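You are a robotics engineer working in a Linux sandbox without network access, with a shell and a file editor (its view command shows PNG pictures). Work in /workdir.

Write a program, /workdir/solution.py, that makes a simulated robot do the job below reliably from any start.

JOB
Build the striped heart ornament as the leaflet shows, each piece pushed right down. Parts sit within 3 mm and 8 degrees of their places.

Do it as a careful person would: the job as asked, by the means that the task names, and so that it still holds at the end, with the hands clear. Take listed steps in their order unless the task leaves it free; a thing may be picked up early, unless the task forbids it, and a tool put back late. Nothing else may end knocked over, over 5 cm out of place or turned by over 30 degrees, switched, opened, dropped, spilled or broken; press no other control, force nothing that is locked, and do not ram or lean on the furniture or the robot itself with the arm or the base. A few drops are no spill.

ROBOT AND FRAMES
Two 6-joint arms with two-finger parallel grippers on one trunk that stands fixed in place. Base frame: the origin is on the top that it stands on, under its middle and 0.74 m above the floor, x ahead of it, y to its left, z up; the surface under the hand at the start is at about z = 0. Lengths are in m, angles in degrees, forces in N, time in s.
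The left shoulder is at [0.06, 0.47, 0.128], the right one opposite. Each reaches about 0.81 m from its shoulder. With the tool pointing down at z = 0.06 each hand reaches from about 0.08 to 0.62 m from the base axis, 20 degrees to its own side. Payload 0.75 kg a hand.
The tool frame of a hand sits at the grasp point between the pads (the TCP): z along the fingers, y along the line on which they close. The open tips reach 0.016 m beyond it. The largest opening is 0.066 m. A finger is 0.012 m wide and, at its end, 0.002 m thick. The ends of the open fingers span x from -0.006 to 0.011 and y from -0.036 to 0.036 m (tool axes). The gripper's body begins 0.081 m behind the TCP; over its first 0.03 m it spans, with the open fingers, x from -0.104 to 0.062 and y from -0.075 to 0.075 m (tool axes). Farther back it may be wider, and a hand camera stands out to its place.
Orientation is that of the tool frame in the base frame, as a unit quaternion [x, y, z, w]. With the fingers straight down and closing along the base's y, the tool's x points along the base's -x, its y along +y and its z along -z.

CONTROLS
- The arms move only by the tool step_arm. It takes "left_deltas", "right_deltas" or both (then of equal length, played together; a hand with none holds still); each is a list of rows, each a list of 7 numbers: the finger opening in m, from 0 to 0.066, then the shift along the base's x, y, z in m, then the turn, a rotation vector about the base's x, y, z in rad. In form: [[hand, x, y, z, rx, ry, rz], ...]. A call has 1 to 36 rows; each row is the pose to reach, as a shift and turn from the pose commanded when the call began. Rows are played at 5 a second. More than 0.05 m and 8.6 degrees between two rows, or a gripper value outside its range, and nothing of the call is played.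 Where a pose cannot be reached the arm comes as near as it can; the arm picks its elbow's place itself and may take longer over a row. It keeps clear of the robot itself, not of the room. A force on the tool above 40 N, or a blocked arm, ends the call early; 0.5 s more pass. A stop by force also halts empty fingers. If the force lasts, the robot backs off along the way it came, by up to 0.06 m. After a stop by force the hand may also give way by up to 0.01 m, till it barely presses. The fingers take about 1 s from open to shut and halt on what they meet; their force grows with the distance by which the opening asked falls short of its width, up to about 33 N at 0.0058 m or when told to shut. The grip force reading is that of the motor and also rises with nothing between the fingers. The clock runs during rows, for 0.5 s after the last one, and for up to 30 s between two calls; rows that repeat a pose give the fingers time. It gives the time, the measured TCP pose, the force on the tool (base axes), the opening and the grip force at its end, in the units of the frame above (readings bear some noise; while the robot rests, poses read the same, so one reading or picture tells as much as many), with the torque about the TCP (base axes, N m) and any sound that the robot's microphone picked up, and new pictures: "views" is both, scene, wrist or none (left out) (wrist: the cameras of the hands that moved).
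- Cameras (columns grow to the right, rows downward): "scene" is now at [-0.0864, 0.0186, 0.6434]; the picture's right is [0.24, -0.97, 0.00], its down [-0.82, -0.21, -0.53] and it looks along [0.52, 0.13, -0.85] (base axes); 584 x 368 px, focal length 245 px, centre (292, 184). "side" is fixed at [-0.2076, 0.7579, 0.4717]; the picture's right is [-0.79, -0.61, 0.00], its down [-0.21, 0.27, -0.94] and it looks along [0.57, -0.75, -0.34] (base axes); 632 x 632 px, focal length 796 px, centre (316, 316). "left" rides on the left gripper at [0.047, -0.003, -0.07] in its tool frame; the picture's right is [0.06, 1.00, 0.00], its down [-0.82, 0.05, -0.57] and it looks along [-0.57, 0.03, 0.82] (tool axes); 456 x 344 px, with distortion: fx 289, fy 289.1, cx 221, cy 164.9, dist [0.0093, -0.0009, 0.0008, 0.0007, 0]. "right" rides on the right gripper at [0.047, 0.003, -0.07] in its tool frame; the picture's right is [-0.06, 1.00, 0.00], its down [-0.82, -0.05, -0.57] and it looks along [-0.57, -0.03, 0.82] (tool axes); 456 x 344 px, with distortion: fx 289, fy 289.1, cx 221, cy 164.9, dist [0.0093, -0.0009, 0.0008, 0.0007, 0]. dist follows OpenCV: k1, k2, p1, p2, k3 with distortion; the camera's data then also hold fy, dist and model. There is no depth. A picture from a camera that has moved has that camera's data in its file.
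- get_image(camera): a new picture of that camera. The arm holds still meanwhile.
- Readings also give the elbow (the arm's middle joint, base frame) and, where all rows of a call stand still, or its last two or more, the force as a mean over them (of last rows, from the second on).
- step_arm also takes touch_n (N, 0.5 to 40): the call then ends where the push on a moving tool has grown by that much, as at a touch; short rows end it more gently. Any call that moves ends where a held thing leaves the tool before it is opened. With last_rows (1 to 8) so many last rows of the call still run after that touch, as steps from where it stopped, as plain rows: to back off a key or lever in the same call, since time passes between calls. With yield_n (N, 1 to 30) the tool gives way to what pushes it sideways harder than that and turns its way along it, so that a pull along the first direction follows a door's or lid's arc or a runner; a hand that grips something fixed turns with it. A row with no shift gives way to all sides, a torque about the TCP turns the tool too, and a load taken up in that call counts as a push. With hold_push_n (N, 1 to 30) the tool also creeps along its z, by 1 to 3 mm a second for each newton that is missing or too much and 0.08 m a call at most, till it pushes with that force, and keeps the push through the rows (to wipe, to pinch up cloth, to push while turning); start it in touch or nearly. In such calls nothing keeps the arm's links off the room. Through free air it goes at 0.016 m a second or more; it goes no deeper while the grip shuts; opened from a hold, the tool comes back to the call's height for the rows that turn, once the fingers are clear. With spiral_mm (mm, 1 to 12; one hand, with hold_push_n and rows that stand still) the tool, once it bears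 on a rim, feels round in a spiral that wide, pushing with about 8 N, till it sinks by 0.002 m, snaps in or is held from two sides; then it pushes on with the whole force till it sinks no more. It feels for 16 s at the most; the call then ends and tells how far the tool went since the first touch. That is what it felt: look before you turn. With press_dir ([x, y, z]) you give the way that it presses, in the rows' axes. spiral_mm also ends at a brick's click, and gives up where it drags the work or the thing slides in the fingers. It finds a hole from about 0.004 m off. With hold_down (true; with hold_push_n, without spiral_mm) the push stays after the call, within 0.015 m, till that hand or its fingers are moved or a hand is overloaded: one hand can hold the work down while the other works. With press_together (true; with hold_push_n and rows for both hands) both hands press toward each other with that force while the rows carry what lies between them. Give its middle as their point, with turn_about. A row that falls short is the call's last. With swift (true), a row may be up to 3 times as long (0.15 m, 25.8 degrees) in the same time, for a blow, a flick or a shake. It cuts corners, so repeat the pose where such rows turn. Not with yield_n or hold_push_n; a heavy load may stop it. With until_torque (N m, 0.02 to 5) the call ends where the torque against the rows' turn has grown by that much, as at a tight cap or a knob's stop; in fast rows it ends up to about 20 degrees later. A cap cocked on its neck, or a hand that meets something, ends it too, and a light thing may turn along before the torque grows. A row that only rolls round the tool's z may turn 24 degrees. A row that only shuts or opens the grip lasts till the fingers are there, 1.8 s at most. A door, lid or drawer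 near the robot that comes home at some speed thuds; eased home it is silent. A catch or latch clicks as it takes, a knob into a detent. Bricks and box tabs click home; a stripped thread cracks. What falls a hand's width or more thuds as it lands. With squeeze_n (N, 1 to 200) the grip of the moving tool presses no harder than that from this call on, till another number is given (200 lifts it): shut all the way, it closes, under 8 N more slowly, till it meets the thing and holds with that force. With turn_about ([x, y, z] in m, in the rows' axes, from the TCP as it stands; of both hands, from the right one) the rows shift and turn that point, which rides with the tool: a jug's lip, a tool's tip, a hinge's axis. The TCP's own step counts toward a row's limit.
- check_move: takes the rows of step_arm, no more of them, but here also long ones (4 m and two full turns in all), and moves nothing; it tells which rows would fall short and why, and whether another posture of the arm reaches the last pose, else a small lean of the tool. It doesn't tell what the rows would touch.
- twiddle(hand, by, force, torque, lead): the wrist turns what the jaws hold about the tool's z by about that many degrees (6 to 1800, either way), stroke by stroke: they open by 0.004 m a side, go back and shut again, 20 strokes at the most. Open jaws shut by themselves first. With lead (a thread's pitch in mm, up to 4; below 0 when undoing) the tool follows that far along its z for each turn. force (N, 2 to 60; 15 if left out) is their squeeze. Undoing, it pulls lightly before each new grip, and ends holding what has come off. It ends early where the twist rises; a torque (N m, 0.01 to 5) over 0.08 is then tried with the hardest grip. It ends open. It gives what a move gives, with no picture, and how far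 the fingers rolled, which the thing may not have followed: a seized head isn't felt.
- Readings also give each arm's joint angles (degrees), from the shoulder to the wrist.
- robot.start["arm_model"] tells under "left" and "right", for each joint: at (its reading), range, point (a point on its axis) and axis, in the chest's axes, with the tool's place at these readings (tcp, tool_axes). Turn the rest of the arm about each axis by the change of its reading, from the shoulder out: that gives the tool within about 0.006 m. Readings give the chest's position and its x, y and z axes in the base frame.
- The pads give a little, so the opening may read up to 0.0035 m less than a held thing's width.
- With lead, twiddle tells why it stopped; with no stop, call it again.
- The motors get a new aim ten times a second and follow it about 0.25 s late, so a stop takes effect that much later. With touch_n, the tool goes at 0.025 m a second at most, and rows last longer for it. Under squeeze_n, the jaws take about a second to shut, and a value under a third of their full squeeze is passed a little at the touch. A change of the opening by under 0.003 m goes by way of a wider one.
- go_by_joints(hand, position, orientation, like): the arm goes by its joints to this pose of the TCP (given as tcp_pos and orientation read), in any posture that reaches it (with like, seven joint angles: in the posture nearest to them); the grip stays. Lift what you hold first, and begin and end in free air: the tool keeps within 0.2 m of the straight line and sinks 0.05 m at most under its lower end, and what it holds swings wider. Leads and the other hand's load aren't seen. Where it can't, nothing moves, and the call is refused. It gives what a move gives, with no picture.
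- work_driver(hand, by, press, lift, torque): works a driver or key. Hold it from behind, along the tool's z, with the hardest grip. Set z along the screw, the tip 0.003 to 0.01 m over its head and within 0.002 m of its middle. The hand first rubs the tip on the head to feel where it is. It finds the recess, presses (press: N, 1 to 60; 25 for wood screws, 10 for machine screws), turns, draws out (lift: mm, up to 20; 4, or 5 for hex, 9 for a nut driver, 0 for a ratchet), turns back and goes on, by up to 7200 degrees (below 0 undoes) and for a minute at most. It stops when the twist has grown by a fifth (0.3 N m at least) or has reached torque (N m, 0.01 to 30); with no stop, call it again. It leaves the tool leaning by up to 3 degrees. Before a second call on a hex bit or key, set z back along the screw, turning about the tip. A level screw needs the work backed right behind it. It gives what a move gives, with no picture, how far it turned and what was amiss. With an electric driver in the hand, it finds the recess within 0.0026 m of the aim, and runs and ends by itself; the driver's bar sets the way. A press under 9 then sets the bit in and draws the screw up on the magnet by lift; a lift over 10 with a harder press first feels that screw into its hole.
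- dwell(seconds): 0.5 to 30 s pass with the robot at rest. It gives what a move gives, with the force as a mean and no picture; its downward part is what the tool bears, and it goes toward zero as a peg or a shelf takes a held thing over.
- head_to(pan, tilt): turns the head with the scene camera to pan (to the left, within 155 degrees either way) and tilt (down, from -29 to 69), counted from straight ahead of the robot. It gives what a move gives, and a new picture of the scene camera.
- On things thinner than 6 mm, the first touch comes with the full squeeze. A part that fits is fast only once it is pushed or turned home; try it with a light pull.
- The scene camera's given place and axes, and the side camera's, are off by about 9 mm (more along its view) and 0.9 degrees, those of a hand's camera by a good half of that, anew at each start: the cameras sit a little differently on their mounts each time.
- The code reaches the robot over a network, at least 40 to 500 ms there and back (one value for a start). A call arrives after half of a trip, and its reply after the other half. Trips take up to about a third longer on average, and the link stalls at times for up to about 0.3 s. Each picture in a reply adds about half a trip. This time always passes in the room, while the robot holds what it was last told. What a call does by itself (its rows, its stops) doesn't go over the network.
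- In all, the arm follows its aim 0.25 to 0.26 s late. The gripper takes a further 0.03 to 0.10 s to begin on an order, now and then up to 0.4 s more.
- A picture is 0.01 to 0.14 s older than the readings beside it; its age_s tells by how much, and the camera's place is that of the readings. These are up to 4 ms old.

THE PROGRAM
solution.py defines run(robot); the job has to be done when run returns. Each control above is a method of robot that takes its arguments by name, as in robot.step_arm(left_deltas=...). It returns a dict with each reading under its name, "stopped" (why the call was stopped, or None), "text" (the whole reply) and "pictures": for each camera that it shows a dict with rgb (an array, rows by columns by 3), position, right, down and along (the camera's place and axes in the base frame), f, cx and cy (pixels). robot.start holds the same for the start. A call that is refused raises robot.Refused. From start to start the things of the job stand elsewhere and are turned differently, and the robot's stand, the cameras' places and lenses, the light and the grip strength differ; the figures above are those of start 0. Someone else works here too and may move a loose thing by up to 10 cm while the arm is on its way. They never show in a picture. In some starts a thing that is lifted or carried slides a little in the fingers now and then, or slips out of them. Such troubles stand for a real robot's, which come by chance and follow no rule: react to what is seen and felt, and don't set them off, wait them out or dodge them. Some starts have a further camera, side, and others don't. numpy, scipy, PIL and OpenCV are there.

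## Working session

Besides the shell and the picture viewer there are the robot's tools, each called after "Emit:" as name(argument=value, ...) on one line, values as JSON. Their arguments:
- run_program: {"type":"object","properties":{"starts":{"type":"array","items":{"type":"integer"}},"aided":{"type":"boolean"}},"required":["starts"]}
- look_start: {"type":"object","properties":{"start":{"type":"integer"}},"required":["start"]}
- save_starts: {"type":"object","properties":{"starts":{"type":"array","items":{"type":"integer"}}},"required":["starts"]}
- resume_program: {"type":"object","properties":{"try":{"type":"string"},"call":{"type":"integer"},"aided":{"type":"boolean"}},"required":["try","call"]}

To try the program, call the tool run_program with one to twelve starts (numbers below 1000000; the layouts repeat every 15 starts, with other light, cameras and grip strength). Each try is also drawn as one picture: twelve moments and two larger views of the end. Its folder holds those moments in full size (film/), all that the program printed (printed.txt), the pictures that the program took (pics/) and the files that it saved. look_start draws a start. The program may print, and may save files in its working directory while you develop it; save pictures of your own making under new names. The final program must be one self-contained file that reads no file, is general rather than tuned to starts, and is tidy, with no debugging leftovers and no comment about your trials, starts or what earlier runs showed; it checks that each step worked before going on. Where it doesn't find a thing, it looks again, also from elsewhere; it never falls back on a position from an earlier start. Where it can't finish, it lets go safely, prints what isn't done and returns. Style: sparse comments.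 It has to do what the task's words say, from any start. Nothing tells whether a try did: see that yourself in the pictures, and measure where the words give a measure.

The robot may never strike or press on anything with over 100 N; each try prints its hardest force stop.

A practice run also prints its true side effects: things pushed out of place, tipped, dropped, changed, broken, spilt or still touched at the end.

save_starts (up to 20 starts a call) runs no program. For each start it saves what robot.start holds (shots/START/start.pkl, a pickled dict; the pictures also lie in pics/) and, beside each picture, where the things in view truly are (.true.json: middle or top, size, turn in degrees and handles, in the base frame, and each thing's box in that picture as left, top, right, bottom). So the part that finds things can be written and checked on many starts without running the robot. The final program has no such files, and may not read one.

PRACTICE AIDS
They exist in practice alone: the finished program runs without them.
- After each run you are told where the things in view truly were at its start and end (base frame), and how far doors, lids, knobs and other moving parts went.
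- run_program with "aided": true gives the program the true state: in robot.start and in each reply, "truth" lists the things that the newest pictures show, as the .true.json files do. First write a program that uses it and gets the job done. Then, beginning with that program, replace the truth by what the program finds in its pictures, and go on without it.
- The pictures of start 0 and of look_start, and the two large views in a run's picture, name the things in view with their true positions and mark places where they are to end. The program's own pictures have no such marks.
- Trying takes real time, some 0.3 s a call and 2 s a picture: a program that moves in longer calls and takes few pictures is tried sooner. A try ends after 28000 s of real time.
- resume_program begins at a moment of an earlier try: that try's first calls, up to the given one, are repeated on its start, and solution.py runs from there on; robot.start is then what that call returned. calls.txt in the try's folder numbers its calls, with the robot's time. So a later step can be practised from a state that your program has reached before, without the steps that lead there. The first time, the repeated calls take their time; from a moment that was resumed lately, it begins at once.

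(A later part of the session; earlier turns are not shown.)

Emit:
run_program(starts=[75,76,78,83,85,87,88,89], aided=true)

```text
start 75: the program ran to its end; ended at 2478 s after 438 calls; force stops 0; side effects: none; picture: runs/027_start75/film.png
truly, at the start (base frame, m): square dowel middle [0.255, 0.18, 0.09], turned -90.0 degrees; wooden spool middle [0.085, -0.046, 0.017], turned 167.0 degrees; purple heart slat middle [0.427, -0.118, 0.021], turned 86.0 degrees; blue heart slat middle [0.446, 0.345, 0.021], turned -147.0 degrees; white heart slat middle [0.561, -0.259, 0.012], turned 152.0 degrees; teal heart slat middle [0.188, 0.229, 0.018], turned -75.0 degrees; pink heart slat middle [0.228, -0.293, 0.027], turned -15.0 degrees; red heart lobe middle [0.31, 0.256, 0.029], turned 155.0 degrees; red heart lobe middle [0.203, 0.062, 0.029], turned 61.0 degrees; cast oval base middle [0.31, 0.035, 0.025], turned -90.0 degrees; heart project board middle [0.35, 0.035, 0.015], turned -90.0 degrees; tea towel middle [0.357, -0.45, 0.021], its own corners [[0.471, -0.361, 0.014], [0.468, -0.447, 0.01], [0.261, -0.543, 0.001], [0.388, -0.409, 0.046]], 21% lying open; striped ornament leaflet middle [0.596, 0.035, 0.133], turned -90.0 degrees; thread spool middle [0.66, -0.515, 0.022], turned 90.0 degrees
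truly, at the end (base frame, m): square dowel middle [0.158, 0.222, 0.025], turned -173.0 degrees; wooden spool middle [0.085, -0.046, 0.017], turned 167.0 degrees; purple heart slat middle [0.427, -0.118, 0.021], turned 86.0 degrees; blue heart slat middle [0.446, 0.345, 0.021], turned -147.0 degrees; white heart slat middle [0.561, -0.259, 0.012], turned 152.0 degrees; teal heart slat middle [0.186, 0.23, 0.018], turned -77.0 degrees; pink heart slat middle [0.228, -0.293, 0.027], turned -15.0 degrees; red heart lobe middle [0.31, 0.256, 0.029], turned 155.0 degrees; red heart lobe middle [0.203, 0.062, 0.029], turned 61.0 degrees; blue sock middle [0.349, 0.495, 0.004], its own corners (two of the hem, then the upper outer ends) [[0.208, 0.533, 0.005], [0.341, 0.43, 0.005], [0.501, 0.502, 0.006], [0.474, 0.552, 0.007]], the middle of its top edge [0.32, 0.5, 0.001], 100% lying open; blue sock middle [0.349, 0.59, 0.004], its own corners (two of the hem, then the upper outer ends) [[0.208, 0.628, 0.005], [0.341, 0.525, 0.005], [0.501, 0.597, 0.006], [0.474, 0.647, 0.007]], the middle of its top edge [0.32, 0.595, 0.001], 100% lying open; tea towel middle [0.357, -0.45, 0.021], its own corners [[0.471, -0.361, 0.014], [0.468, -0.447, 0.01], [0.261, -0.543, 0.001], [0.388, -0.409, 0.046]], 21% lying open; art brush middle [0.632, 0.584, 0.126], turned -152.0 degrees; art brush middle [0.632, 0.602, 0.126], turned 160.0 degrees; art brush middle [0.643, 0.577, 0.125], turned -155.0 degrees; art brush middle [0.639, 0.611, 0.126], turned 128.0 degrees
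CRASH

start 76: the program ran to its end; ended at 1208 s after 548 calls; force stops 0; side effects: none; picture: runs/027_start76/film.png
truly, at the start (base frame, m): square dowel middle [0.255, 0.18, 0.09], turned -90.0 degrees; wooden spool middle [0.294, -0.135, 0.026], turned -70.0 degrees; purple heart slat middle [0.277, -0.303, 0.021], turned -167.0 degrees; blue heart slat middle [0.377, 0.303, 0.021], turned -89.0 degrees; white heart slat middle [0.44, -0.2, 0.021], turned -87.0 degrees; teal heart slat middle [0.216, 0.285, 0.021], turned 113.0 degrees; pink heart slat middle [0.37, -0.259, 0.027], turned -101.0 degrees; red heart lobe middle [0.447, 0.263, 0.029], turned 127.0 degrees; red heart lobe middle [0.431, 0.019, 0.029], turned 125.0 degrees; cast oval base middle [0.31, 0.035, 0.025], turned -90.0 degrees; heart project board middle [0.35, 0.035, 0.015], turned -90.0 degrees; tea towel middle [0.357, -0.45, 0.021], its own corners [[0.47, -0.361, 0.014], [0.467, -0.447, 0.01], [0.261, -0.543, 0.001], [0.388, -0.409, 0.046]], 21% lying open; striped ornament leaflet middle [0.596, 0.035, 0.133], turned -90.0 degrees; thread spool middle [0.66, -0.515, 0.022], turned 90.0 degrees
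truly, at the end (base frame, m): square dowel middle [0.155, 0.027, 0.012], turned 180.0 degrees; wooden spool middle [0.309, 0.036, 0.058], turned -107.0 degrees; purple heart slat middle [0.312, 0.034, 0.086], turned -91.0 degrees; blue heart slat middle [0.309, 0.035, 0.109], turned -90.0 degrees; white heart slat middle [0.309, 0.034, 0.132], turned -90.0 degrees; teal heart slat middle [0.309, 0.034, 0.155], turned -91.0 degrees; pink heart slat middle [0.311, 0.035, 0.184], turned 91.0 degrees; red heart lobe middle [0.311, -0.008, 0.21], turned 91.0 degrees; red heart lobe middle [0.31, 0.077, 0.21], turned 90.0 degrees; tea towel middle [0.357, -0.45, 0.021], its own corners [[0.47, -0.361, 0.014], [0.467, -0.447, 0.01], [0.261, -0.543, 0.001], [0.388, -0.409, 0.046]], 21% lying open; blue sock middle [0.349, 0.495, 0.004], its own corners (two of the hem, then the upper outer ends) [[0.208, 0.532, 0.005], [0.341, 0.429, 0.005], [0.501, 0.502, 0.006], [0.474, 0.552, 0.007]], the middle of its top edge [0.321, 0.5, 0.001], 100% lying open; blue sock middle [0.349, 0.59, 0.004], its own corners (two of the hem, then the upper outer ends) [[0.208, 0.627, 0.005], [0.341, 0.524, 0.005], [0.501, 0.597, 0.006], [0.474, 0.647, 0.007]], the middle of its top edge [0.321, 0.595, 0.001], 100% lying open; art brush middle [0.633, 0.584, 0.126], turned -152.0 degrees; art brush middle [0.632, 0.602, 0.126], turned 160.0 degrees; art brush middle [0.643, 0.576, 0.125], turned -155.0 degrees; art brush middle [0.639, 0.611, 0.126], turned 128.0 degrees

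start 78: the program ran to its end; ended at 1194 s after 475 calls; force stops 0; side effects: none; picture: runs/027_start78/film.png
truly, at the start (base frame, m): square dowel middle [0.255, 0.18, 0.09], turned -90.0 degrees; wooden spool middle [0.258, -0.225, 0.026], turned 163.0 degrees; purple heart slat middle [0.26, -0.295, 0.021], turned -66.0 degrees; blue heart slat middle [0.346, 0.182, 0.021], turned 23.0 degrees; white heart slat middle [0.399, -0.154, 0.021], turned 13.0 degrees; teal heart slat middle [0.41, 0.356, 0.021], turned -166.0 degrees; pink heart slat middle [0.221, 0.047, 0.027], turned 84.0 degrees; red heart lobe middle [0.253, 0.286, 0.029], turned 134.0 degrees; red heart lobe middle [0.422, -0.034, 0.029], turned -16.0 degrees; cast oval base middle [0.31, 0.035, 0.025], turned -90.0 degrees; heart project board middle [0.35, 0.035, 0.015], turned -90.0 degrees; striped ornament leaflet middle [0.596, 0.035, 0.133], turned -90.0 degrees; tea towel middle [0.357, -0.45, 0.021], its own corners [[0.471, -0.361, 0.014], [0.468, -0.447, 0.01], [0.261, -0.543, 0.001], [0.388, -0.409, 0.046]], 21% lying open
truly, at the end (base frame, m): square dowel middle [0.31, 0.035, 0.1], turned 90.0 degrees; wooden spool middle [0.31, 0.035, 0.058], turned -110.0 degrees; purple heart slat middle [0.31, 0.035, 0.086], turned -90.0 degrees; blue heart slat middle [0.311, 0.035, 0.109], turned -90.0 degrees; white heart slat middle [0.31, 0.035, 0.132], turned 90.0 degrees; teal heart slat middle [0.31, 0.034, 0.155], turned -90.0 degrees; pink heart slat middle [0.31, 0.034, 0.184], turned 90.0 degrees; red heart lobe middle [0.31, 0.076, 0.21], turned -90.0 degrees; red heart lobe middle [0.31, -0.009, 0.21], turned 91.0 degrees; tea towel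 middle [0.357, -0.45, 0.021], its own corners [[0.471, -0.361, 0.014], [0.468, -0.447, 0.01], [0.261, -0.543, 0.001], [0.388, -0.409, 0.046]], 21% lying open; blue sock middle [0.349, 0.495, 0.004], its own corners (two of the hem, then the upper outer ends) [[0.208, 0.533, 0.005], [0.341, 0.43, 0.005], [0.501, 0.502, 0.006], [0.474, 0.552, 0.007]], the middle of its top edge [0.32, 0.5, 0.001], 100% lying open; blue sock middle [0.349, 0.59, 0.004], its own corners (two of the hem, then the upper outer ends) [[0.208, 0.628, 0.005], [0.341, 0.525, 0.005], [0.501, 0.597, 0.006], [0.474, 0.647, 0.007]], the middle of its top edge [0.32, 0.595, 0.001], 100% lying open; art brush middle [0.632, 0.584, 0.126], turned -152.0 degrees; art brush middle [0.632, 0.602, 0.126], turned 160.0 degrees; art brush middle [0.643, 0.577, 0.125], turned -155.0 degrees; tall glass middle [0.652, 0.594, 0.075], turned 110.0 degrees

start 83: the program ran to its end; ended at 1223 s after 491 calls; force stops 0; side effects: none; picture: runs/027_start83/film.png
truly, at the start (base frame, m): square dowel middle [0.255, 0.18, 0.09], turned -90.0 degrees; wooden spool middle [0.306, 0.195, 0.026], turned 32.0 degrees; purple heart slat middle [0.437, -0.016, 0.021], turned 144.0 degrees; blue heart slat middle [0.273, 0.266, 0.021], turned 163.0 degrees; white heart slat middle [0.172, -0.081, 0.017], turned 62.0 degrees; teal heart slat middle [0.457, 0.345, 0.021], turned 120.0 degrees; pink heart slat middle [0.264, -0.249, 0.027], turned 178.0 degrees; red heart lobe middle [0.41, 0.124, 0.029], turned 114.0 degrees; red heart lobe middle [0.183, 0.172, 0.027], turned -154.0 degrees; cast oval base middle [0.31, 0.035, 0.025], turned -90.0 degrees; heart project board middle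 [0.35, 0.035, 0.015], turned -90.0 degrees; striped ornament leaflet middle [0.596, 0.035, 0.133], turned -90.0 degrees; tea towel middle [0.357, -0.45, 0.021], its own corners [[0.471, -0.361, 0.014], [0.468, -0.447, 0.01], [0.261, -0.543, 0.001], [0.388, -0.409, 0.046]], 21% lying open; blue sock middle [0.349, 0.495, 0.004], its own corners (two of the hem, then the upper outer ends) [[0.208, 0.533, 0.005], [0.341, 0.43, 0.005], [0.501, 0.502, 0.006], [0.474, 0.552, 0.007]], the middle of its top edge [0.32, 0.5, 0.001], 100% lying open
truly, at the end (base frame, m): square dowel middle [0.31, 0.036, 0.1], turned -179.0 degrees; wooden spool middle [0.31, 0.036, 0.058], turned 156.0 degrees; purple heart slat middle [0.31, 0.036, 0.086], turned 91.0 degrees; blue heart slat middle [0.31, 0.036, 0.109], turned -89.0 degrees; white heart slat middle [0.31, 0.036, 0.132], turned -89.0 degrees; teal heart slat middle [0.31, 0.036, 0.155], turned -89.0 degrees; pink heart slat middle [0.31, 0.036, 0.184], turned 90.0 degrees; red heart lobe middle [0.31, -0.006, 0.21], turned 90.0 degrees; red heart lobe middle [0.31, 0.079, 0.21], turned 90.0 degrees; tea towel middle [0.357, -0.45, 0.021], its own corners [[0.471, -0.361, 0.014], [0.468, -0.447, 0.01], [0.261, -0.543, 0.001], [0.388, -0.409, 0.046]], 21% lying open; blue sock middle [0.349, 0.495, 0.004], its own corners (two of the hem, then the upper outer ends) [[0.208, 0.533, 0.005], [0.341, 0.43, 0.005], [0.501, 0.502, 0.006], [0.474, 0.552, 0.007]], the middle of its top edge [0.32, 0.5, 0.001], 100% lying open; blue sock middle [0.349, 0.59, 0.004], its own corners (two of the hem, then the upper outer ends) [[0.208, 0.628, 0.005], [0.341, 0.525, 0.005], [0.501, 0.597, 0.006], [0.474, 0.647, 0.007]], the middle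 of its top edge [0.32, 0.595, 0.001], 100% lying open; art brush middle [0.632, 0.584, 0.126], turned -152.0 degrees; art brush middle [0.632, 0.602, 0.126], turned 160.0 degrees; art brush middle [0.643, 0.577, 0.125], turned -155.0 degrees; tall glass middle [0.652, 0.594, 0.075], turned 110.0 degrees

start 85: the program ran to its end; ended at 1279 s after 518 calls; force stops 0; side effects: none; picture: runs/027_start85/film.png
truly, at the start (base frame, m): square dowel middle [0.255, 0.08, 0.09], turned -90.0 degrees; wooden spool middle [0.36, -0.208, 0.026], turned 60.0 degrees; purple heart slat middle [0.462, -0.286, 0.021], turned 80.0 degrees; blue heart slat middle [0.217, 0.153, 0.021], turned 37.0 degrees; white heart slat middle [0.167, -0.125, 0.011], turned -93.0 degrees; teal heart slat middle [0.448, 0.207, 0.021], turned 86.0 degrees; pink heart slat middle [0.332, -0.285, 0.027], turned -21.0 degrees; red heart lobe middle [0.298, 0.267, 0.029], turned -119.0 degrees; red heart lobe middle [0.446, -0.072, 0.029], turned -90.0 degrees; cast oval base middle [0.31, -0.065, 0.025], turned -90.0 degrees; heart project board middle [0.35, -0.065, 0.015], turned -90.0 degrees; tea towel middle [0.357, -0.55, 0.021], its own corners [[0.47, -0.461, 0.014], [0.467, -0.547, 0.01], [0.261, -0.643, 0.001], [0.388, -0.509, 0.046]], 21% lying open; striped ornament leaflet middle [0.596, -0.065, 0.133], turned -90.0 degrees; blue sock middle [0.349, 0.395, 0.004], its own corners (two of the hem, then the upper outer ends) [[0.208, 0.432, 0.005], [0.341, 0.329, 0.005], [0.501, 0.402, 0.006], [0.474, 0.452, 0.007]], the middle of its top edge [0.321, 0.4, 0.001], 100% lying open
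truly, at the end (base frame, m): square dowel middle [0.31, -0.064, 0.1], turned -90.0 degrees; wooden spool middle [0.31, -0.065, 0.058], turned 66.0 degrees; purple heart slat middle [0.31, -0.064, 0.086], turned 91.0 degrees; blue heart slat middle [0.31, -0.064, 0.109], turned 91.0 degrees; white heart slat middle [0.31, -0.064, 0.132], turned -90.0 degrees; teal heart slat middle [0.31, -0.064, 0.155], turned -90.0 degrees; pink heart slat middle [0.31, -0.063, 0.184], turned -90.0 degrees; red heart lobe middle [0.31, -0.021, 0.21], turned 90.0 degrees; red heart lobe middle [0.31, -0.105, 0.21], turned -90.0 degrees; tea towel middle [0.357, -0.55, 0.021], its own corners [[0.47, -0.461, 0.014], [0.467, -0.547, 0.01], [0.261, -0.643, 0.001], [0.388, -0.509, 0.046]], 21% lying open; blue sock middle [0.349, 0.49, 0.004], its own corners (two of the hem, then the upper outer ends) [[0.208, 0.527, 0.005], [0.341, 0.424, 0.005], [0.501, 0.497, 0.006], [0.474, 0.547, 0.007]], the middle of its top edge [0.321, 0.495, 0.001], 100% lying open; blue sock middle [0.349, 0.395, 0.004], its own corners (two of the hem, then the upper outer ends) [[0.208, 0.432, 0.005], [0.341, 0.329, 0.005], [0.501, 0.402, 0.006], [0.474, 0.452, 0.007]], the middle of its top edge [0.321, 0.4, 0.001], 100% lying open; art brush middle [0.632, 0.502, 0.126], turned 160.0 degrees; art brush middle [0.633, 0.484, 0.126], turned -152.0 degrees; art brush middle [0.639, 0.511, 0.126], turned 128.0 degrees; art brush middle [0.643, 0.476, 0.125], turned -155.0 degrees

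start 87: the program ran to its end; ended at 1525 s after 544 calls; force stops 0; side effects: none; picture: runs/027_start87/film.png
truly, at the start (base frame, m): square dowel middle [0.255, 0.18, 0.09], turned -90.0 degrees; wooden spool middle [0.212, -0.152, 0.026], turned -109.0 degrees; purple heart slat middle [0.17, 0.052, 0.011], turned -59.0 degrees; blue heart slat middle [0.334, 0.211, 0.021], turned -118.0 degrees; white heart slat middle [0.209, -0.257, 0.021], turned -106.0 degrees; teal heart slat middle [0.446, 0.156, 0.021], turned -109.0 degrees; pink heart slat middle [0.37, -0.205, 0.027], turned -93.0 degrees; red heart lobe middle [0.103, 0.033, 0.02], turned -1.0 degrees; red heart lobe middle [0.494, -0.238, 0.029], turned -2.0 degrees; cast oval base middle [0.31, 0.035, 0.025], turned -90.0 degrees; heart project board middle [0.35, 0.035, 0.015], turned -90.0 degrees; striped ornament leaflet middle [0.596, 0.035, 0.133], turned -90.0 degrees; tea towel middle [0.357, -0.45, 0.021], its own corners [[0.47, -0.361, 0.014], [0.467, -0.447, 0.01], [0.261, -0.543, 0.001], [0.388, -0.409, 0.046]], 21% lying open
truly, at the end (base frame, m): square dowel middle [0.311, 0.034, 0.1], turned 179.0 degrees; wooden spool middle [0.311, 0.034, 0.058], turned 21.0 degrees; purple heart slat middle [0.311, 0.034, 0.086], turned -91.0 degrees; blue heart slat middle [0.311, 0.034, 0.109], turned -91.0 degrees; white heart slat middle [0.31, 0.034, 0.132], turned 89.0 degrees; teal heart slat middle [0.311, 0.034, 0.155], turned 89.0 degrees; pink heart slat middle [0.311, 0.035, 0.184], turned 90.0 degrees; red heart lobe middle [0.311, 0.077, 0.21], turned 90.0 degrees; red heart lobe middle [0.31, -0.008, 0.21], turned 90.0 degrees; tea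 towel middle [0.357, -0.45, 0.021], its own corners [[0.47, -0.361, 0.014], [0.467, -0.447, 0.01], [0.261, -0.543, 0.001], [0.388, -0.409, 0.046]], 21% lying open; blue sock middle [0.349, 0.495, 0.004], its own corners (two of the hem, then the upper outer ends) [[0.208, 0.532, 0.005], [0.341, 0.429, 0.005], [0.501, 0.502, 0.006], [0.474, 0.552, 0.007]], the middle of its top edge [0.321, 0.5, 0.001], 100% lying open; blue sock middle [0.349, 0.59, 0.004], its own corners (two of the hem, then the upper outer ends) [[0.208, 0.627, 0.005], [0.341, 0.524, 0.005], [0.501, 0.597, 0.006], [0.474, 0.647, 0.007]], the middle of its top edge [0.321, 0.595, 0.001], 100% lying open; art brush middle [0.633, 0.584, 0.126], turned -152.0 degrees; art brush middle [0.632, 0.602, 0.126], turned 160.0 degrees; art brush middle [0.643, 0.576, 0.125], turned -155.0 degrees; art brush middle [0.639, 0.611, 0.126], turned 128.0 degrees

start 88: the program ran to its end; ended at 1168 s after 463 calls; force stops 0; side effects: none; picture: runs/027_start88/film.png
truly, at the start (base frame, m): square dowel middle [0.255, 0.18, 0.09], turned -90.0 degrees; wooden spool middle [0.437, 0.087, 0.026], turned 26.0 degrees; purple heart slat middle [0.274, -0.285, 0.021], turned -4.0 degrees; blue heart slat middle [0.233, 0.374, 0.021], turned 34.0 degrees; white heart slat middle [0.44, -0.2, 0.021], turned -87.0 degrees; teal heart slat middle [0.425, 0.288, 0.021], turned -98.0 degrees; pink heart slat middle [0.37, -0.205, 0.027], turned -93.0 degrees; red heart lobe middle [0.481, 0.316, 0.029], turned -93.0 degrees; red heart lobe middle [0.309, 0.192, 0.029], turned 125.0 degrees; cast oval base middle [0.31, 0.035, 0.025], turned -90.0 degrees; heart project board middle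 [0.35, 0.035, 0.015], turned -90.0 degrees; striped ornament leaflet middle [0.596, 0.035, 0.133], turned -90.0 degrees; tea towel middle [0.357, -0.45, 0.021], its own corners [[0.471, -0.361, 0.014], [0.468, -0.447, 0.01], [0.261, -0.543, 0.001], [0.388, -0.409, 0.046]], 21% lying open; thread spool middle [0.66, -0.515, 0.022], turned 90.0 degrees
truly, at the end (base frame, m): square dowel middle [0.31, 0.035, 0.1], turned 89.0 degrees; wooden spool middle [0.31, 0.034, 0.058], turned -65.0 degrees; purple heart slat middle [0.31, 0.035, 0.086], turned 89.0 degrees; blue heart slat middle [0.31, 0.035, 0.109], turned -90.0 degrees; white heart slat middle [0.309, 0.035, 0.132], turned 90.0 degrees; teal heart slat middle [0.309, 0.035, 0.155], turned 90.0 degrees; pink heart slat middle [0.309, 0.035, 0.184], turned 90.0 degrees; red heart lobe middle [0.31, -0.007, 0.21], turned -90.0 degrees; red heart lobe middle [0.309, 0.077, 0.21], turned 90.0 degrees; tea towel middle [0.357, -0.45, 0.021], its own corners [[0.471, -0.361, 0.014], [0.468, -0.447, 0.01], [0.261, -0.543, 0.001], [0.388, -0.409, 0.046]], 21% lying open; blue sock middle [0.349, 0.495, 0.004], its own corners (two of the hem, then the upper outer ends) [[0.208, 0.533, 0.005], [0.341, 0.43, 0.005], [0.501, 0.502, 0.006], [0.474, 0.552, 0.007]], the middle of its top edge [0.32, 0.5, 0.001], 100% lying open; blue sock middle [0.349, 0.59, 0.004], its own corners (two of the hem, then the upper outer ends) [[0.208, 0.628, 0.005], [0.341, 0.525, 0.005], [0.501, 0.597, 0.006], [0.474, 0.647, 0.007]], the middle of its top edge [0.32, 0.595, 0.001], 100% lying open; art brush middle [0.632, 0.584, 0.126], turned -152.0 degrees; art brush middle [0.632, 0.602, 0.126], turned 160.0 degrees; art brush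 middle [0.643, 0.577, 0.125], turned -155.0 degrees; art brush middle [0.639, 0.611, 0.126], turned 128.0 degrees

start 89: the program ran to its end; ended at 1092 s after 426 calls; force stops 0; side effects: none; picture: runs/027_start89/film.png
truly, at the start (base frame, m): square dowel middle [0.255, 0.18, 0.09], turned -90.0 degrees; wooden spool middle [0.316, -0.274, 0.026], turned -113.0 degrees; purple heart slat middle [0.248, -0.226, 0.021], turned -116.0 degrees; blue heart slat middle [0.411, 0.269, 0.021], turned -74.0 degrees; white heart slat middle [0.461, -0.177, 0.021], turned -96.0 degrees; teal heart slat middle [0.208, 0.325, 0.021], turned 59.0 degrees; pink heart slat middle [0.28, -0.104, 0.027], turned -9.0 degrees; red heart lobe middle [0.207, 0.147, 0.029], turned -179.0 degrees; red heart lobe middle [0.451, 0.057, 0.029], turned -101.0 degrees; cast oval base middle [0.31, 0.035, 0.025], turned -90.0 degrees; heart project board middle [0.35, 0.035, 0.015], turned -90.0 degrees; striped ornament leaflet middle [0.596, 0.035, 0.133], turned -90.0 degrees; tea towel middle [0.357, -0.45, 0.021], its own corners [[0.47, -0.361, 0.014], [0.467, -0.447, 0.01], [0.261, -0.543, 0.001], [0.388, -0.409, 0.046]], 21% lying open; blue sock middle [0.349, 0.495, 0.004], its own corners (two of the hem, then the upper outer ends) [[0.208, 0.532, 0.005], [0.341, 0.429, 0.005], [0.501, 0.502, 0.006], [0.474, 0.552, 0.007]], the middle of its top edge [0.321, 0.5, 0.001], 100% lying open
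truly, at the end (base frame, m): square dowel middle [0.31, 0.036, 0.1], turned -90.0 degrees; wooden spool middle [0.31, 0.036, 0.058], turned -75.0 degrees; purple heart slat middle [0.31, 0.036, 0.086], turned 90.0 degrees; blue heart slat middle [0.31, 0.036, 0.109], turned 90.0 degrees; white heart slat middle [0.31, 0.036, 0.132], turned -90.0 degrees; teal heart slat middle [0.31, 0.037, 0.155], turned -91.0 degrees; pink heart slat middle [0.309, 0.037, 0.184], turned 90.0 degrees; red heart lobe middle [0.31, 0.079, 0.21], turned 91.0 degrees; red heart lobe middle [0.31, -0.006, 0.21], turned -89.0 degrees; tea towel middle [0.357, -0.45, 0.021], its own corners [[0.47, -0.361, 0.014], [0.467, -0.447, 0.01], [0.261, -0.543, 0.001], [0.388, -0.409, 0.046]], 21% lying open; blue sock middle [0.349, 0.495, 0.004], its own corners (two of the hem, then the upper outer ends) [[0.208, 0.532, 0.005], [0.341, 0.429, 0.005], [0.501, 0.502, 0.006], [0.474, 0.552, 0.007]], the middle of its top edge [0.321, 0.5, 0.001], 100% lying open; blue sock middle [0.349, 0.59, 0.004], its own corners (two of the hem, then the upper outer ends) [[0.208, 0.627, 0.005], [0.341, 0.524, 0.005], [0.501, 0.597, 0.006], [0.474, 0.647, 0.007]], the middle of its top edge [0.321, 0.595, 0.001], 100% lying open; art brush middle [0.633, 0.584, 0.126], turned -152.0 degrees; art brush middle [0.632, 0.602, 0.126], turned 160.0 degrees; art brush middle [0.643, 0.576, 0.125], turned -155.0 degrees; art brush middle [0.639, 0.611, 0.126], turned 128.0 degrees
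```

```bash
cd /workdir; cat > dev/lg.sh <<'E'
#!/bin/bash
# lg.sh RUN FROM TO [width]: condensed log
grep -v "  !\|  see\|    mv\|press\|choose" /workdir/runs/$1/log.txt | awk -v a=$2 -v b=$3 '$1>=a && $1<=b' | sed 's/  */ /g' | cut -c1-${4:-140}
E
chmod +x dev/lg.sh; dev/lg.sh 027_start76 22 110; grep "  see" runs/027_start76/log.txt | awk '$1>30 && $1<120' | grep -o "^[0-9]* \| do[0-9]*:[0-9]*/[0-9]*" | tr -d '\n'; echo; dev/lg.sh 027_start75 22 100
```

```text
23 == grasp r2 left -15/[0. 0. 0.] 0.042 t=380
25 SETBACK the second red lobe is not where it was
25 == recover t=389
25 == review do t=389
27 == find r2 t=394
30 identify r2 -> 0.963 r2[105.7 33.8 28.6] lean[ 0.5 -0.1] yaw32.9 T[105 34 29] t0 y33
30 == grasp do left 50/[-2. 0. 0.] 0.032 t=409
36 JUMP [-70.9 -19.1]
39 == insert do t=432
42 == enter do t=442
52 enter do -> True do[ -1.5 0.9 112.9] lean[ 0.6 -0. ] yaw-0.4 T[-72 -17 113] t1 y86
52 == slide_home do t=462
61 slide_home do -> True do[ 0.7 -0.7 89.6] lean[0.1 0.1] yaw0.2 T[-70 -19 89] t0 y87
61 == release do t=479
61 == let_go do 0.032 t=479
65 == review sp t=485
65 == back_out left t=486
68 == grasp sp right 50/[-4. 0. 12.] 0.052 t=492
76 == insert sp t=512
78 SETBACK the base is not where it was
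78 == recover t=517
78 == withdraw sp t=517
80 == find_base t=521
85 == set_down sp 0.052 t=573
95 == let_go sp 0.052 t=620
97 == review sp t=625
99 == grasp sp right 50/[-4. 0. 12.] 0.052 t=632
107 == insert sp t=657
110 == enter sp t=667
31  do176:90/8932  do178:96/9433  do173:95/9534  do107:93/8838  do56:89/8041  do150:95/9342  do69:100/10043  do72:100/10044  do73:100/10045  do73:97/9646  do73:96/9547  do73:99/9852  do63:98/9861  do45:96/9465  do145:96/9369 70 71 72 76 78 80 82  do148:51/4884  do428:20/1486 87 88 95 97 100 101 102 103 107 109 110 111 112 113 114 115 
22 recal ba4956:96/94 pu1049:93/90 bl879:93/90 wh632:92/82 te1699:91/88 pi2234:92/88 r12036:93/90 r21742:93/86
22 identify sp -> 0.784 sp[-225.7 -81.8 17.1] lean[-1. -0.] yaw89.3 T[-225 -81 17] t0 y77
22 identify do -> 0.812 do[-55. 145.6 91.4] lean[-0.1 -0.3] yaw89.9 T[-55 145 90] t0 y0
22 recal ba4968:96/94 do1161:93/90 sp1375:82/75 pu1034:93/90 bl880:93/91 wh632:92/80 te1648:93/91 pi2233:92/88 r12019:93/90 r21679:96/93
22 == review do t=366
24 == grasp do left 50/[-2. 0. 0.] 0.032 t=385
30 JUMP [42.7 16.3]
33 == insert do t=405
33 DROP do 5 34
34 SETBACK the dowel slipped out of the fingers
34 == recover t=412
35 == review do t=413
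38 == find do t=420
43 identify do -> 0.549 do[-182.8 186.7 7.5] lean[-21.6 53. ] yaw-3.6 T[-152 187 25] t103 y-83
45 identify do -> 0.000 do[-134.6 280.7 1.5] lean[ 5.4 57. ] yaw-80.9 T[-152 187 25] t103 y-83
48 identify do -> 0.000 do[-169.8 -80.2 7.1] lean[ 4.4 57. ] yaw-89.6 T[-152 187 25] t103 y-83
48 == tour t=486
71 identify do -> 0.000 do[-19.5 485.8 -8.1] lean[-52.7 20.8] yaw75.3 T[-152 187 25] t103 y-83
73 identify do -> 0.000 do[ 79.9 482.6 -6.3] lean[56.3 8.5] yaw-65.8 T[-152 187 25] t103 y-83
75 identify do -> 0.000 do[-29.6 416.4 -5.6] lean[-47.6 31. ] yaw-69.4 T[-152 187 25] t103 y-83
77 identify do -> 0.384 do[120.7 426.7 69. ] lean[31.1 39.2] yaw-20.8 T[-152 187 25] t103 y-83
77 SETBACK the dowel is not to be seen
77 == recover t=728
77 == review do t=728
78 == find do t=733
78 == tour t=733
100 identify do -> 0.000 do[124. 415. 1.2] lean[51. 25.2] yaw50.3 T[-152 187 25] t103 y-83
```

```bash
cd /workdir; grep "  see" runs/027_start76/log.txt | awk '$1>36 && $1<116' | cut -d'|' -f1 | sed 's/  */ /g' | tr '\n' ';'; echo; for r in 78 83 85 87 88 89; do echo "-- $r"; grep "FAKE\|JUMP\|DROP \|SETBACK\|find\|drag\|push_down\|hand_over\|withdraw\|END" runs/027_start$r/log.txt | sed 's/  */ /g;s/ t=[0-9]*$//' | cut -c1-70 | tr '\n' ';'; echo; done
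```

```text
38 see l ba46:2/1 do56:89/80 ;41 see ls ba512:34/20 do150:95/93 ;42 see l ba58:0/0 do69:100/100 ;43 see l ba40:0/0 do72:100/100 ;44 see l ba32:6/1 do73:100/100 ;45 see l ba37:3/0 do73:97/96 ;46 see l ba39:0/0 do73:96/95 ;47 see l ba41:0/0 do73:99/98 ;52 see l ba46:0/0 do63:98/98 ;61 see l ba75:0/0 do45:96/94 ;65 see ls ba441:35/21 do145:96/93 sp234:82/77 ;69 see r ba40:0/0 sp154:93/90 ;70 see r sp156:88/85 r214:64/62 ;71 see r sp160:82/79 ;72 see r sp168:86/82 ;76 see r sp140:94/92 ;78 see rs ba142:24/18 sp140:90/89 ;80 see rs sp140:89/86 ;82 see s do148:51/48 sp57:91/87 ;84 see ll do428:20/14 ;86 see r sp140:91/90 ;87 see r sp140:92/91 pu41:68/62 ;88 see r sp140:81/78 ;95 see r sp142:88/86 ;97 see r sp154:90/85 ;100 see r sp153:92/88 ;101 see r sp156:86/81 ;102 see r sp163:85/81 ;103 see r sp166:83/80 ;107 see r sp131:96/96 ;109 see rs sp132:91/90 ;110 see r sp132:91/89 ;111 see r sp132:92/89 ;112 see r sp132:91/89 ;113 see r sp132:92/89 ;114 see r sp132:91/89 ;115 see r sp132:92/90 ;
-- 78
0 FAKE 3 False;111 DROP pu 20 36;112 SETBACK the purple slat slipped out of the fingers;115 == find pu;155 JUMP [-66.2 -73.5];188 SETBACK the base is not where it was;188 == withdraw bl;191 == find_base;475 END t=2035 cpu=177 ;
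-- 83
0 FAKE 0 True;29 JUMP [-65.6 24.4];56 SETBACK the base is not where it was;56 == withdraw do;59 == find_base;64 == hand_over do;313 DROP te 8 18;314 SETBACK the teal slat slipped out of the fingers;317 == find te;328 == hand_over te;371 SETBACK the pink slat is not where it was;374 == find pi;491 END t=2138 cpu=201 ;
-- 85
0 FAKE 3 False;170 JUMP [27.1 32.1];194 SETBACK the base is not where it was;194 == withdraw bl;197 == find_base;263 == hand_over wh;342 SETBACK the pink slat is not where it was;345 == find pi;357 DROP pi 10 30;358 SETBACK the pink slat slipped out of the fingers;361 == find pi;372 == hand_over pi;518 END t=2322 cpu=285 ;
-- 87
0 FAKE 1 True;32 DROP do 1 9;50 SETBACK the dowel slipped out of the fingers;55 == find do;93 == withdraw do;118 == withdraw do;140 == withdraw do;166 == withdraw do;200 JUMP [-35.1 -23.9];205 SETBACK the base is not where it was;205 == withdraw sp;207 == find_base;276 == hand_over pu;544 END t=2600 cpu=276 ;
-- 88
0 FAKE 3 False;157 JUMP [ 49.1 -51.5];170 DROP bl 16 30;171 SETBACK the blue slat slipped out of the fingers;174 == find bl;209 SETBACK the base is not where it was;209 == withdraw bl;212 == find_base;309 SETBACK the teal slat slipped out of the fingers;312 == find te;463 END t=1949 cpu=168 ;
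-- 89
0 FAKE 5 False;207 DROP wh 1 10;208 SETBACK the white slat slipped out of the fingers;211 == find wh;247 JUMP [21.9 91.9];249 SETBACK the base is not where it was;249 == find_base;295 SETBACK the pink slat slipped out of the fingers;299 == find pi;310 SETBACK the pink slat slipped out of the fingers;313 == find pi;426 END t=1852 cpu=187 ;
```

```bash
cd /workdir; cat src/c_vision.py
```

```text
# ---------------------------------------------------------------- pictures

# log(red / green) and log(blue / green) against the bench's wood, in the light and in the shade
PAINTS = {"purple": ((0.11, 0.8), (0.16, 0.6)), "blue": ((-0.38, 0.61), (-0.29, 0.5)),
          "pink": ((0.12, 0.36), (0.22, 0.28)), "red": ((0.87, 0.44), (0.65, 0.38)),
          "teal": ((-0.9, 0.33), (-0.65, 0.28)), "grey": ((-0.2, 0.3), (-0.13, 0.21)),
          "wood": ((-0.06, 0.08), (0.07, -0.09))}

Outline = namedtuple("Outline", "points pixels normals rim kind stretch sliver")


def sample(image, pixels, method=cv2.INTER_LINEAR):
    pixels = pixels.astype(np.float32)
    return cv2.remap(image, pixels[..., 0], pixels[..., 1], method, borderMode=cv2.BORDER_REPLICATE)


def nearness(steps, reach):
    return np.exp(-0.5 * (steps / reach) ** 2) * (np.abs(steps) <= reach)


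def neighbours(line):
    """How far inward and outward of each point the next parallel edge of an outline lies."""
    normals, pixels = line.normals.astype(np.float32), line.pixels.astype(np.float32)
    across, along = (axes @ pixels.T for axes in (normals, normals[:, ::-1] * np.float32([1, -1])))
    across, along = (places - places.diagonal()[:, None] for places in (across, along))
    beside = (np.abs(along) < 5) & (np.abs(normals @ normals.T) > 0.8)
    return (across.min(1, keepdims=True, where=beside & (across < -2), initial=-np.inf),
            across.max(1, keepdims=True, where=beside & (across > 2), initial=np.inf))


class View:
    """A picture, with the readings of both arms at that moment."""

    def __init__(self, camera, picture, readings):
        self.camera, self.readings = camera, readings
        self.rgb = np.asarray(picture["rgb"])
        self.size = np.array(self.rgb.shape[1::-1])
        self.read = read_camera(picture)
        self.focal = np.array([picture["f"], picture.get("fy", picture["f"])])
        self.middle = np.array([picture["cx"], picture["cy"]])
        self.lens = picture.get("dist", np.zeros(5))
        self.covered = np.zeros(self.rgb.shape[:2], np.uint8)
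        self.maps = {}

    def project(self, points):
        x, y = (points[:, :2] / np.maximum(points[:, 2:], 2 * MM)).T
        k1, k2, p1, p2, k3 = self.lens
        r = x * x + y * y
        radial = r * (k1 + r * (k2 + r * k3))
        bend = np.stack([x * radial + 2 * p1 * x * y + p2 * (r + 2 * x * x),
                         y * radial + 2 * p2 * x * y + p1 * (r + 2 * y * y)], 1)
        return (np.stack([x, y], 1) + bend * (r < 2.5)[:, None]) * self.focal + self.middle

    def shows(self, pixels, border=3):
        inside = ((pixels > border) & (pixels < self.size - 1 - border)).all(-1)
        x, y = np.moveaxis(np.clip(pixels, 0, self.size - 1).astype(int), -1, 0)
        return inside & (self.covered[y, x] == 0)

    def cover(self, solids, margin):
        mask = np.zeros_like(self.covered)
        for solid, T in solids:
            corners = apply(T, solid.corners)
            corners = corners[corners[:, 2] > 2 * MM]
            if len(corners) > 2:
                cv2.fillConvexPoly(mask, cv2.convexHull(self.project(corners).round().astype(np.int32)), 1)
        mask[[0, -1]] = mask[:, [0, -1]] = 1
        self.covered = cv2.dilate(mask, np.ones((2 * margin + 1,) * 2, np.uint8))

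    def smoothed(self):
        return cv2.GaussianBlur(self.rgb.astype(np.float32), (0, 0), 0.7)

    @cached_property
    def channels(self):
        return self.smoothed() @ np.float32([[0.33, 0.33, 0.33], [1, -1, 0], [0.5, 0.5, -1]]).T

    @cached_property
    def tones(self):
        r, g, b = np.moveaxis(np.log(self.smoothed() + 8), 2, 0)
        tones = np.dstack([r - g, b - g, (r + g + b) / 3])
        wood = tones[(r - b > 0.25) & (g - b > 0.15) & (r - g < 0.45)]
        return tones - (np.median(wood, 0) if len(wood) > 0.02 * r.size else np.float32([0.2, -0.32, 4.76]))

    @cached_property
    def light(self):
        return self.tones[..., 2].copy()

    def paint_distance(self, colour):
        lit, shaded = PAINTS[colour]
        u, v = self.tones[..., 0] - lit[0], self.tones[..., 1] - lit[1]
        du, dv = shaded[0] - lit[0], shaded[1] - lit[1]
        t = np.clip((u * du + v * dv) / (du * du + dv * dv), 0, 1)
        return np.hypot(u - t * du, v - t * dv)

    @cached_property
    def nearest_paints(self):
        return np.sort([self.paint_distance(colour) for colour in PAINTS], 0)[:2].copy()

    def likeness(self, colour):
        """How much each pixel looks like the colour, from 0 to 1."""
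        if colour not in self.maps:
            if colour in PAINTS:
                own, (nearest, second) = self.paint_distance(colour), self.nearest_paints
                value = sigmoid((np.minimum(np.where(own > nearest, nearest, second), 0.35) - own) / 0.03)
            elif colour == "black":
                value = sigmoid((-0.5 - self.light) / 0.1)
            elif colour == "stone":
                value = self.likeness("grey") * sigmoid((self.light + 0.8) / 0.1)
            else:
                value = self.likeness("stone") * (0.4 + 0.6 * sigmoid((self.light - 0.15) / 0.06))
            self.maps[colour] = value.astype(np.float32)
        return self.maps[colour]

    @cached_property
    def ridges(self):
        """Edge strength from 0 to 255 for eight directions of the edge's normal."""
        gx, gy = (cv2.Sobel(self.channels, -1, *d) / 8 for d in ((1, 0), (0, 1)))
        across = [norm(gx * np.cos(a) + gy * np.sin(a), axis=2) for a in np.arange(8) * np.pi / 8]
        strength = np.array([np.maximum(across[k] - across[k - 4], 0) for k in range(8)], np.float32)
        return (255 * strength / (strength + 5)).astype(np.uint8)

    def hints(self, colour):
        """Over 0.5 where the middle of a thing may be: near its colour or, for bare wood, near edges."""
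        if colour:
            return cv2.dilate(cv2.blur(self.likeness(colour), (3, 3)), np.ones((11, 11)))
        return cv2.dilate(self.ridges.max(0), np.ones((31, 31))) / np.float32(255)

    def outline(self, shape, T, screens=(), backdrops=(), clip=True):
        """A shape's edge points, less those behind a screen or before a backdrop; all in the camera's frame."""
        table, eye = shape.table, inv(T)[:3, 3]
        sight = eye - table[:, :3]
        sight *= self.focal[0] / (sight * sight).sum(1, keepdims=True)
        facing = np.einsum("nk,nfk->fn", sight, table[:, 6:12].reshape(-1, 2, 3))
        widths, sharp, kind = facing * table[:, 15:17].T, table[:, 17] > 0, table[:, 18]
        rim = facing.prod(0) < 0
        shown = rim | sharp & (widths.min(0) > 3)
        far = shown & (kind == BORE)
        if far.any():
            exits = table[far, :2] - 2 * table[far, 2:3] * sight[far, :2] / sight[far, 2:]
            shown[far] = (exits @ shape.passage.planes[:, :2].T + shape.passage.planes[:, 3]).max(1) < -norm(eye) / 80
        index = np.flatnonzero(shown)
        points = apply(T, table[index, :3])
        keep = points[:, 2] > 0.02
        if clip:
            keep &= self.shows(self.project(points))
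        index, points = index[keep], points[keep]
        rays, keep = unit(points), np.ones(len(index), bool)
        hiding = [(solid, T, -0.2 * MM, 0) for solid in shape.solids if len(shape.solids) > 1]
        hiding += [(*part, 0.7 * MM, 6 * MM) for part in screens] + [(*part, MM, -1) for part in backdrops]
        for solid, U, margin, short in hiding:
            centre = apply(U, solid.centre)
            near = keep & (centre @ centre - (rays @ centre) ** 2 < (solid.radius + MM) ** 2)
            near &= (kind[index] != BORE) | (U is not T)
            if near.any():
                V = inv(U)
                keep[near] = ~solid.blocks(V[:3, 3], apply(V, points[near] - short * rays[near]), margin)
        index = index[keep]
        worn = shape.rounding * MM * (sharp & (kind == BODY)) * 2 * np.abs(unit(facing.T).prod(1))
        points = apply(T, table[index, :3] - worn[index, None] * table[index, 12:15])
        pixels = self.project(points)
        along, out = (self.project(points + 1e-4 * table[index, k:k + 3] @ T[:3, :3].T) - pixels for k in (3, 12))
        normals = unit(along[:, ::-1] * [1, -1])
        normals *= np.where((normals * out).sum(1) < 0, -1, 1)[:, None]
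        sliver = widths.max(0) * (sharp & (widths.max(0) <= 3))
        return Outline(points, pixels, normals, rim[index], kind[index], shape.stretch[index], sliver[index])

    def across(self, image, line, steps, method=cv2.INTER_LINEAR):
        pixels = line.pixels[:, None] + steps[:, None] * line.normals[:, None]
        aside = line.normals[:, None, ::-1] * [1, -1]
        return sum(sample(image, pixels + k * aside, method) for k in (-1, 0, 1)) / 3

    def colour_steps(self, line, colour, reach):
        """How far along each normal the colour ends, and whether it does."""
        depth = 5
        steps = np.arange(-int(reach.max()) - depth, int(reach.max()) + depth + 1.0)
        total = self.across(self.likeness(colour), line, steps).cumsum(1)
        drop = (2 * total[:, depth:-depth] - total[:, :-2 * depth] - total[:, 2 * depth:]) / depth
        steps = steps[depth:-depth] + 0.5
        drop *= nearness(steps, reach + 1)
        moves = steps[drop.argmax(1)]
        seen = self.shows(line.pixels + moves[:, None] * line.normals)
        return moves, (drop.max(1) > 0.25) & line.rim & (line.kind == BODY) & seen

    def edge_steps(self, line, colour, reach):
        """How far along each normal the nearest fitting edge lies, and whether there is one."""
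        steps = np.arange(-int(2 * np.max(reach)) - 4, int(2 * np.max(reach)) + 5) / 2
        profile = self.across(self.channels, line, steps, cv2.INTER_CUBIC)
        change = profile[:, 4:-2] - profile[:, 2:-4]
        slope = norm(change, axis=2)
        before, here, after = slope[:, :-2], slope[:, 1:-1], slope[:, 2:]
        fitting = np.ones(here.shape)
        if colour:
            like = self.across(self.likeness(colour), line, steps)
            inside, outside = like[:, :-8], like[:, 8:]
            fitting = 0.25 + np.where(line.rim[:, None], np.maximum(inside - outside, 0), inside * outside)
        if colour == "white":
            fitting[~line.rim] = 1
        fitting[line.kind == TRIM] = 1
        fitting[line.kind == HOLE] = change[line.kind == HOLE, 1:-1, 0] < 0
        fitting[line.kind == BORE] = change[line.kind == BORE, 1:-1, 0] > 0
        steps = steps[4:-4]
        peaks = (here > before) & (here >= after) & (here > 2.5)
        if np.max(reach) > 2:
            inward, outward = neighbours(line)
            peaks &= (steps > np.minimum(inward / 2, -2)) & (steps < np.maximum(outward / 2, 2))
        merit = peaks * here * fitting * nearness(steps, reach)
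        best = np.arange(len(merit)), merit.argmax(1)
        bend = np.minimum(before[best] - 2 * here[best] + after[best], -1e-6)
        found = merit[best] > 0
        bloom = 0.12 * line.rim * bool(colour)
        return (steps[best[1]] + 0.25 * (before[best] - after[best]) / bend + bloom) * found, found

    def confirms(self, line, colour):
        """The share of an outline that lies on fitting edges: in all, and in its worst direction."""
        moves, found = self.edge_steps(line, colour, 2)
        found &= np.abs(moves) < 1 + 0.15 * MM * self.focal[0] / line.points[:, 2]
        if colour in PAINTS:
            like = self.across(self.likeness(colour), line, np.array([-4.0, -2, 2, 4]))
            painted = (like[:, :3].max(1) > 0.3) & ~(line.rim & (like[:, 2:].min(1) > 0.6))
            found &= painted | (line.kind != BODY)
        whole, part = (normals.T @ normals for normals in (line.normals, line.normals[found]))
        ratio = np.linalg.solve(whole + 4 * np.eye(2), part + 4 * found.mean() * np.eye(2))
        return found.mean(), np.linalg.eigvals(ratio).real.min()

    def agreement(self, line, colour, shifts):
        """For each of some shifts of an outline: the shares of it that agree and that are in view."""
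        def at(pixels):
            x, y = (np.clip(pixels[..., k] + 0.5, 0, self.size[k] - 1).astype(int) for k in (0, 1))
            return y * self.size[0] + x

        def contrast(image, which):
            step = 1.5 * line.normals[which]
            return image.take(at(pixels[:, which] - step)) - image.take(at(pixels[:, which] + step))

        moved = line.points + shifts[:, None]
        pixels = line.pixels + self.focal * (moved[..., :2] / moved[..., 2:] - line.points[:, :2] / line.points[:, 2:])
        places = at(pixels)
        direction = np.round(np.arctan2(line.normals[:, 1], line.normals[:, 0]) * 8 / np.pi).astype(int) % 8
        merit = self.ridges.take(direction * self.covered.size + places) / np.float32(255)
        rim, hole = line.rim & (line.kind == BODY), line.kind == HOLE
        if colour:
            merit[:, rim] = 0.4 * merit[:, rim] + 0.6 * contrast(self.likeness(colour), rim)
        merit[:, hole] = 0.4 * merit[:, hole] + 0.6 * np.clip(1.5 * contrast(self.light, hole), -1, 1)
        weights = np.where(rim | hole, 1, 0.4)
        seen = (self.covered.take(places) == 0) * weights / max(weights.sum(), 1)
        return np.array([(seen * merit).sum(1), seen.sum(1)])
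```

```bash
cd /workdir; grep "  see" runs/027_start76/log.txt | awk '$1>84' | cut -d'|' -f1 | grep -o "^[0-9]*   see [a-z]*.* do[0-9]*:[0-9]*/[0-9]*" | sed 's/  */ /g;s/see //' | tr '\n' ';'; echo; cat > dev/low.py <<'E'
"""low sightings of the base and of seated pieces in logs"""
import sys,re,glob
for f in sorted(sum([glob.glob(f'/workdir/runs/{a}*/log.txt') for a in sys.argv[1:]],[])):
    seated={'ba'};out=[];fake=False
    for l in open(f):
        w=l.split()
        if len(w)<3: continue
        if w[1]=='JUMP': fake=True
        if w[2]=='find_base': fake=False
        if w[2]=='release': seated.add(w[3])
        if w[1]=='see' and not fake:
            for n,c,s,x in re.findall(r' ([a-z][a-z12])(\d+):(\d+)/(-?\d+)',l.split('|')[0]):
                if n in seated and int(c)>15 and int(s)+int(x)<100: out.append(f'{w[0]}{w[2]}:{n}{c}:{s}/{x}')
    if out: print(f.split('/')[-2],len(out),*out[:14])
E
python3 dev/low.py 017 023 027_start78 027_start8
```

```text
138 r do36:25/24;188 r do48:19/18;192 rs do146:22/19;227 rs do218:23/16;248 r do28:50/45;252 rs do225:44/39;265 ls do150:40/32;287 ls do185:49/40;299 rs do149:30/25;320 r do44:32/22;324 rs do156:51/38;336 ls do108:30/27;354 l do52:38/31;358 ls do120:62/35;371 rs do77:30/24;
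017_start31 4 175r:do33:45/28 211l:do88:14/9 263ls:bl125:55/40 297rs:sp96:54/39
017_start43 13 143r:ba25:0/0 248ls:sp95:38/33 269l:do77:5/2 285rs:sp96:38/30 302r:do76:32/19 318ls:sp97:48/38 340ls:sp99:48/43 353rs:sp99:36/30 382rs:sp123:53/46 394ls:sp98:43/38 413ls:sp98:35/28 427ls:sp98:44/39 450ls:sp99:49/42
017_start53 3 147r:do42:50/35 163ls:sp96:47/41 218l:do38:34/32
017_start62 5 199l:ba85:61/26 199l:do35:29/26 237r:do32:50/29 270l:do53:58/40 286rs:bl109:56/39
017_start64 4 182rs:sp99:49/32 199r:do42:36/22 251rs:sp96:56/41 279rs:sp96:51/36
017_start66 8 152ls:sp100:52/41 176l:do23:48/43 192rs:sp97:45/32 215rs:sp122:52/43 227ls:sp98:47/38 261rs:sp99:52/41 284rs:sp96:54/44 352rs:sp96:45/37
017_start69 6 88l:ba73:45/41 123l:ba41:41/31 130l:ba80:46/41 164l:ba48:50/45 194l:ba75:31/30 270l:ba47:47/43
017_start71 15 183ls:sp113:50/36 202l:do93:63/18 218rs:sp94:39/30 239r:do43:35/27 243rs:sp107:55/40 255ls:sp98:54/40 276ls:sp100:45/38 289rs:sp95:49/35 308rs:sp105:43/27 322ls:sp136:57/39 322ls:pu91:49/40 322ls:bl129:57/41 347ls:sp121:53/42 359ls:sp99:43/30
023_start74 6 240rs:sp95:55/42 261r:do39:36/14 265rs:bl99:63/36 312rs:pu87:44/34 312rs:bl126:49/29 367ls:bl98:61/32
023_start77 1 287rs:sp90:56/37
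023_start79 14 212l:ba66:64/26 231rs:pu66:53/46 251r:do46:43/43 269ls:pu76:54/45 269ls:bl120:51/30 304rs:pu83:45/39 304rs:bl129:43/28 329rs:pu66:48/45 329rs:bl99:59/33 357ls:bl98:62/37 359ls:bl98:60/36 384ls:bl99:63/36 399ls:bl99:62/34 423ls:bl98:59/33
023_start80 9 180l:ba31:19/13 221r:do37:16/14 238ls:bl98:55/29 259ls:bl99:56/26 310rs:bl98:60/30 322ls:bl98:52/20 343ls:bl98:56/25 357ls:bl99:58/26 382ls:bl98:60/28
023_start82 3 197l:do31:13/6 233r:do42:36/31 237rs:bl99:60/31
023_start84 13 66l:ba42:55/43 67l:ba29:24/20 68l:ba27:33/32 258l:do30:20/18 275rs:sp98:53/41 295r:do38:29/25 311ls:sp96:51/47 395rs:sp98:44/27 415rs:sp102:47/30 427ls:sp97:44/25 448ls:sp96:40/28 478rs:sp96:43/26 499rs:sp102:54/38
023_start86 5 199rs:sp97:54/42 216r:do64:30/27 267r:ba65:43/38 274rs:sp93:51/41 301rs:sp98:44/35
027_start78 8 219ls:sp98:54/37 239l:do23:9/8 257rs:sp98:50/31 276r:do45:53/36 293ls:sp99:49/42 315ls:sp98:52/38 353rs:sp96:47/32 377rs:sp111:52/45
027_start83 5 298r:do41:39/24 344rs:bl126:56/38 423ls:pu90:44/38 423ls:bl119:56/33 451l:ba75:49/39
027_start85 6 249l:do17:12/11 378l:pu28:43/32 384l:pu26:15/11 384l:bl52:52/32 411ls:sp93:53/38 478r:ba54:48/47
027_start87 15 46l:ba23:30/28 48l:ba27:7/3 331ls:sp97:47/32 358ls:sp122:51/36 370rs:sp101:48/36 393rs:sp133:50/42 406ls:sp99:47/36 428ls:sp93:46/32 441rs:sp99:45/32 467rs:sp99:44/33 480rs:sp99:48/36 504rs:sp99:52/37 517ls:sp99:47/36 519ls:sp100:44/29
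027_start88 10 214s:sp95:54/39 240ls:sp97:57/40 295r:do70:54/29 326ls:sp103:48/33 348ls:sp103:53/41 361rs:pu90:49/40 396ls:sp98:51/44 419ls:sp97:52/36 431ls:sp98:53/43 456ls:sp97:52/39
027_start89 9 194l:do44:30/27 243r:do39:62/34 264ls:pu83:48/38 264ls:bl124:52/35 316rr:bl18:22/19 327rs:pu84:49/39 327rs:bl125:54/38 363ls:pu95:44/36 363ls:bl135:48/31
```

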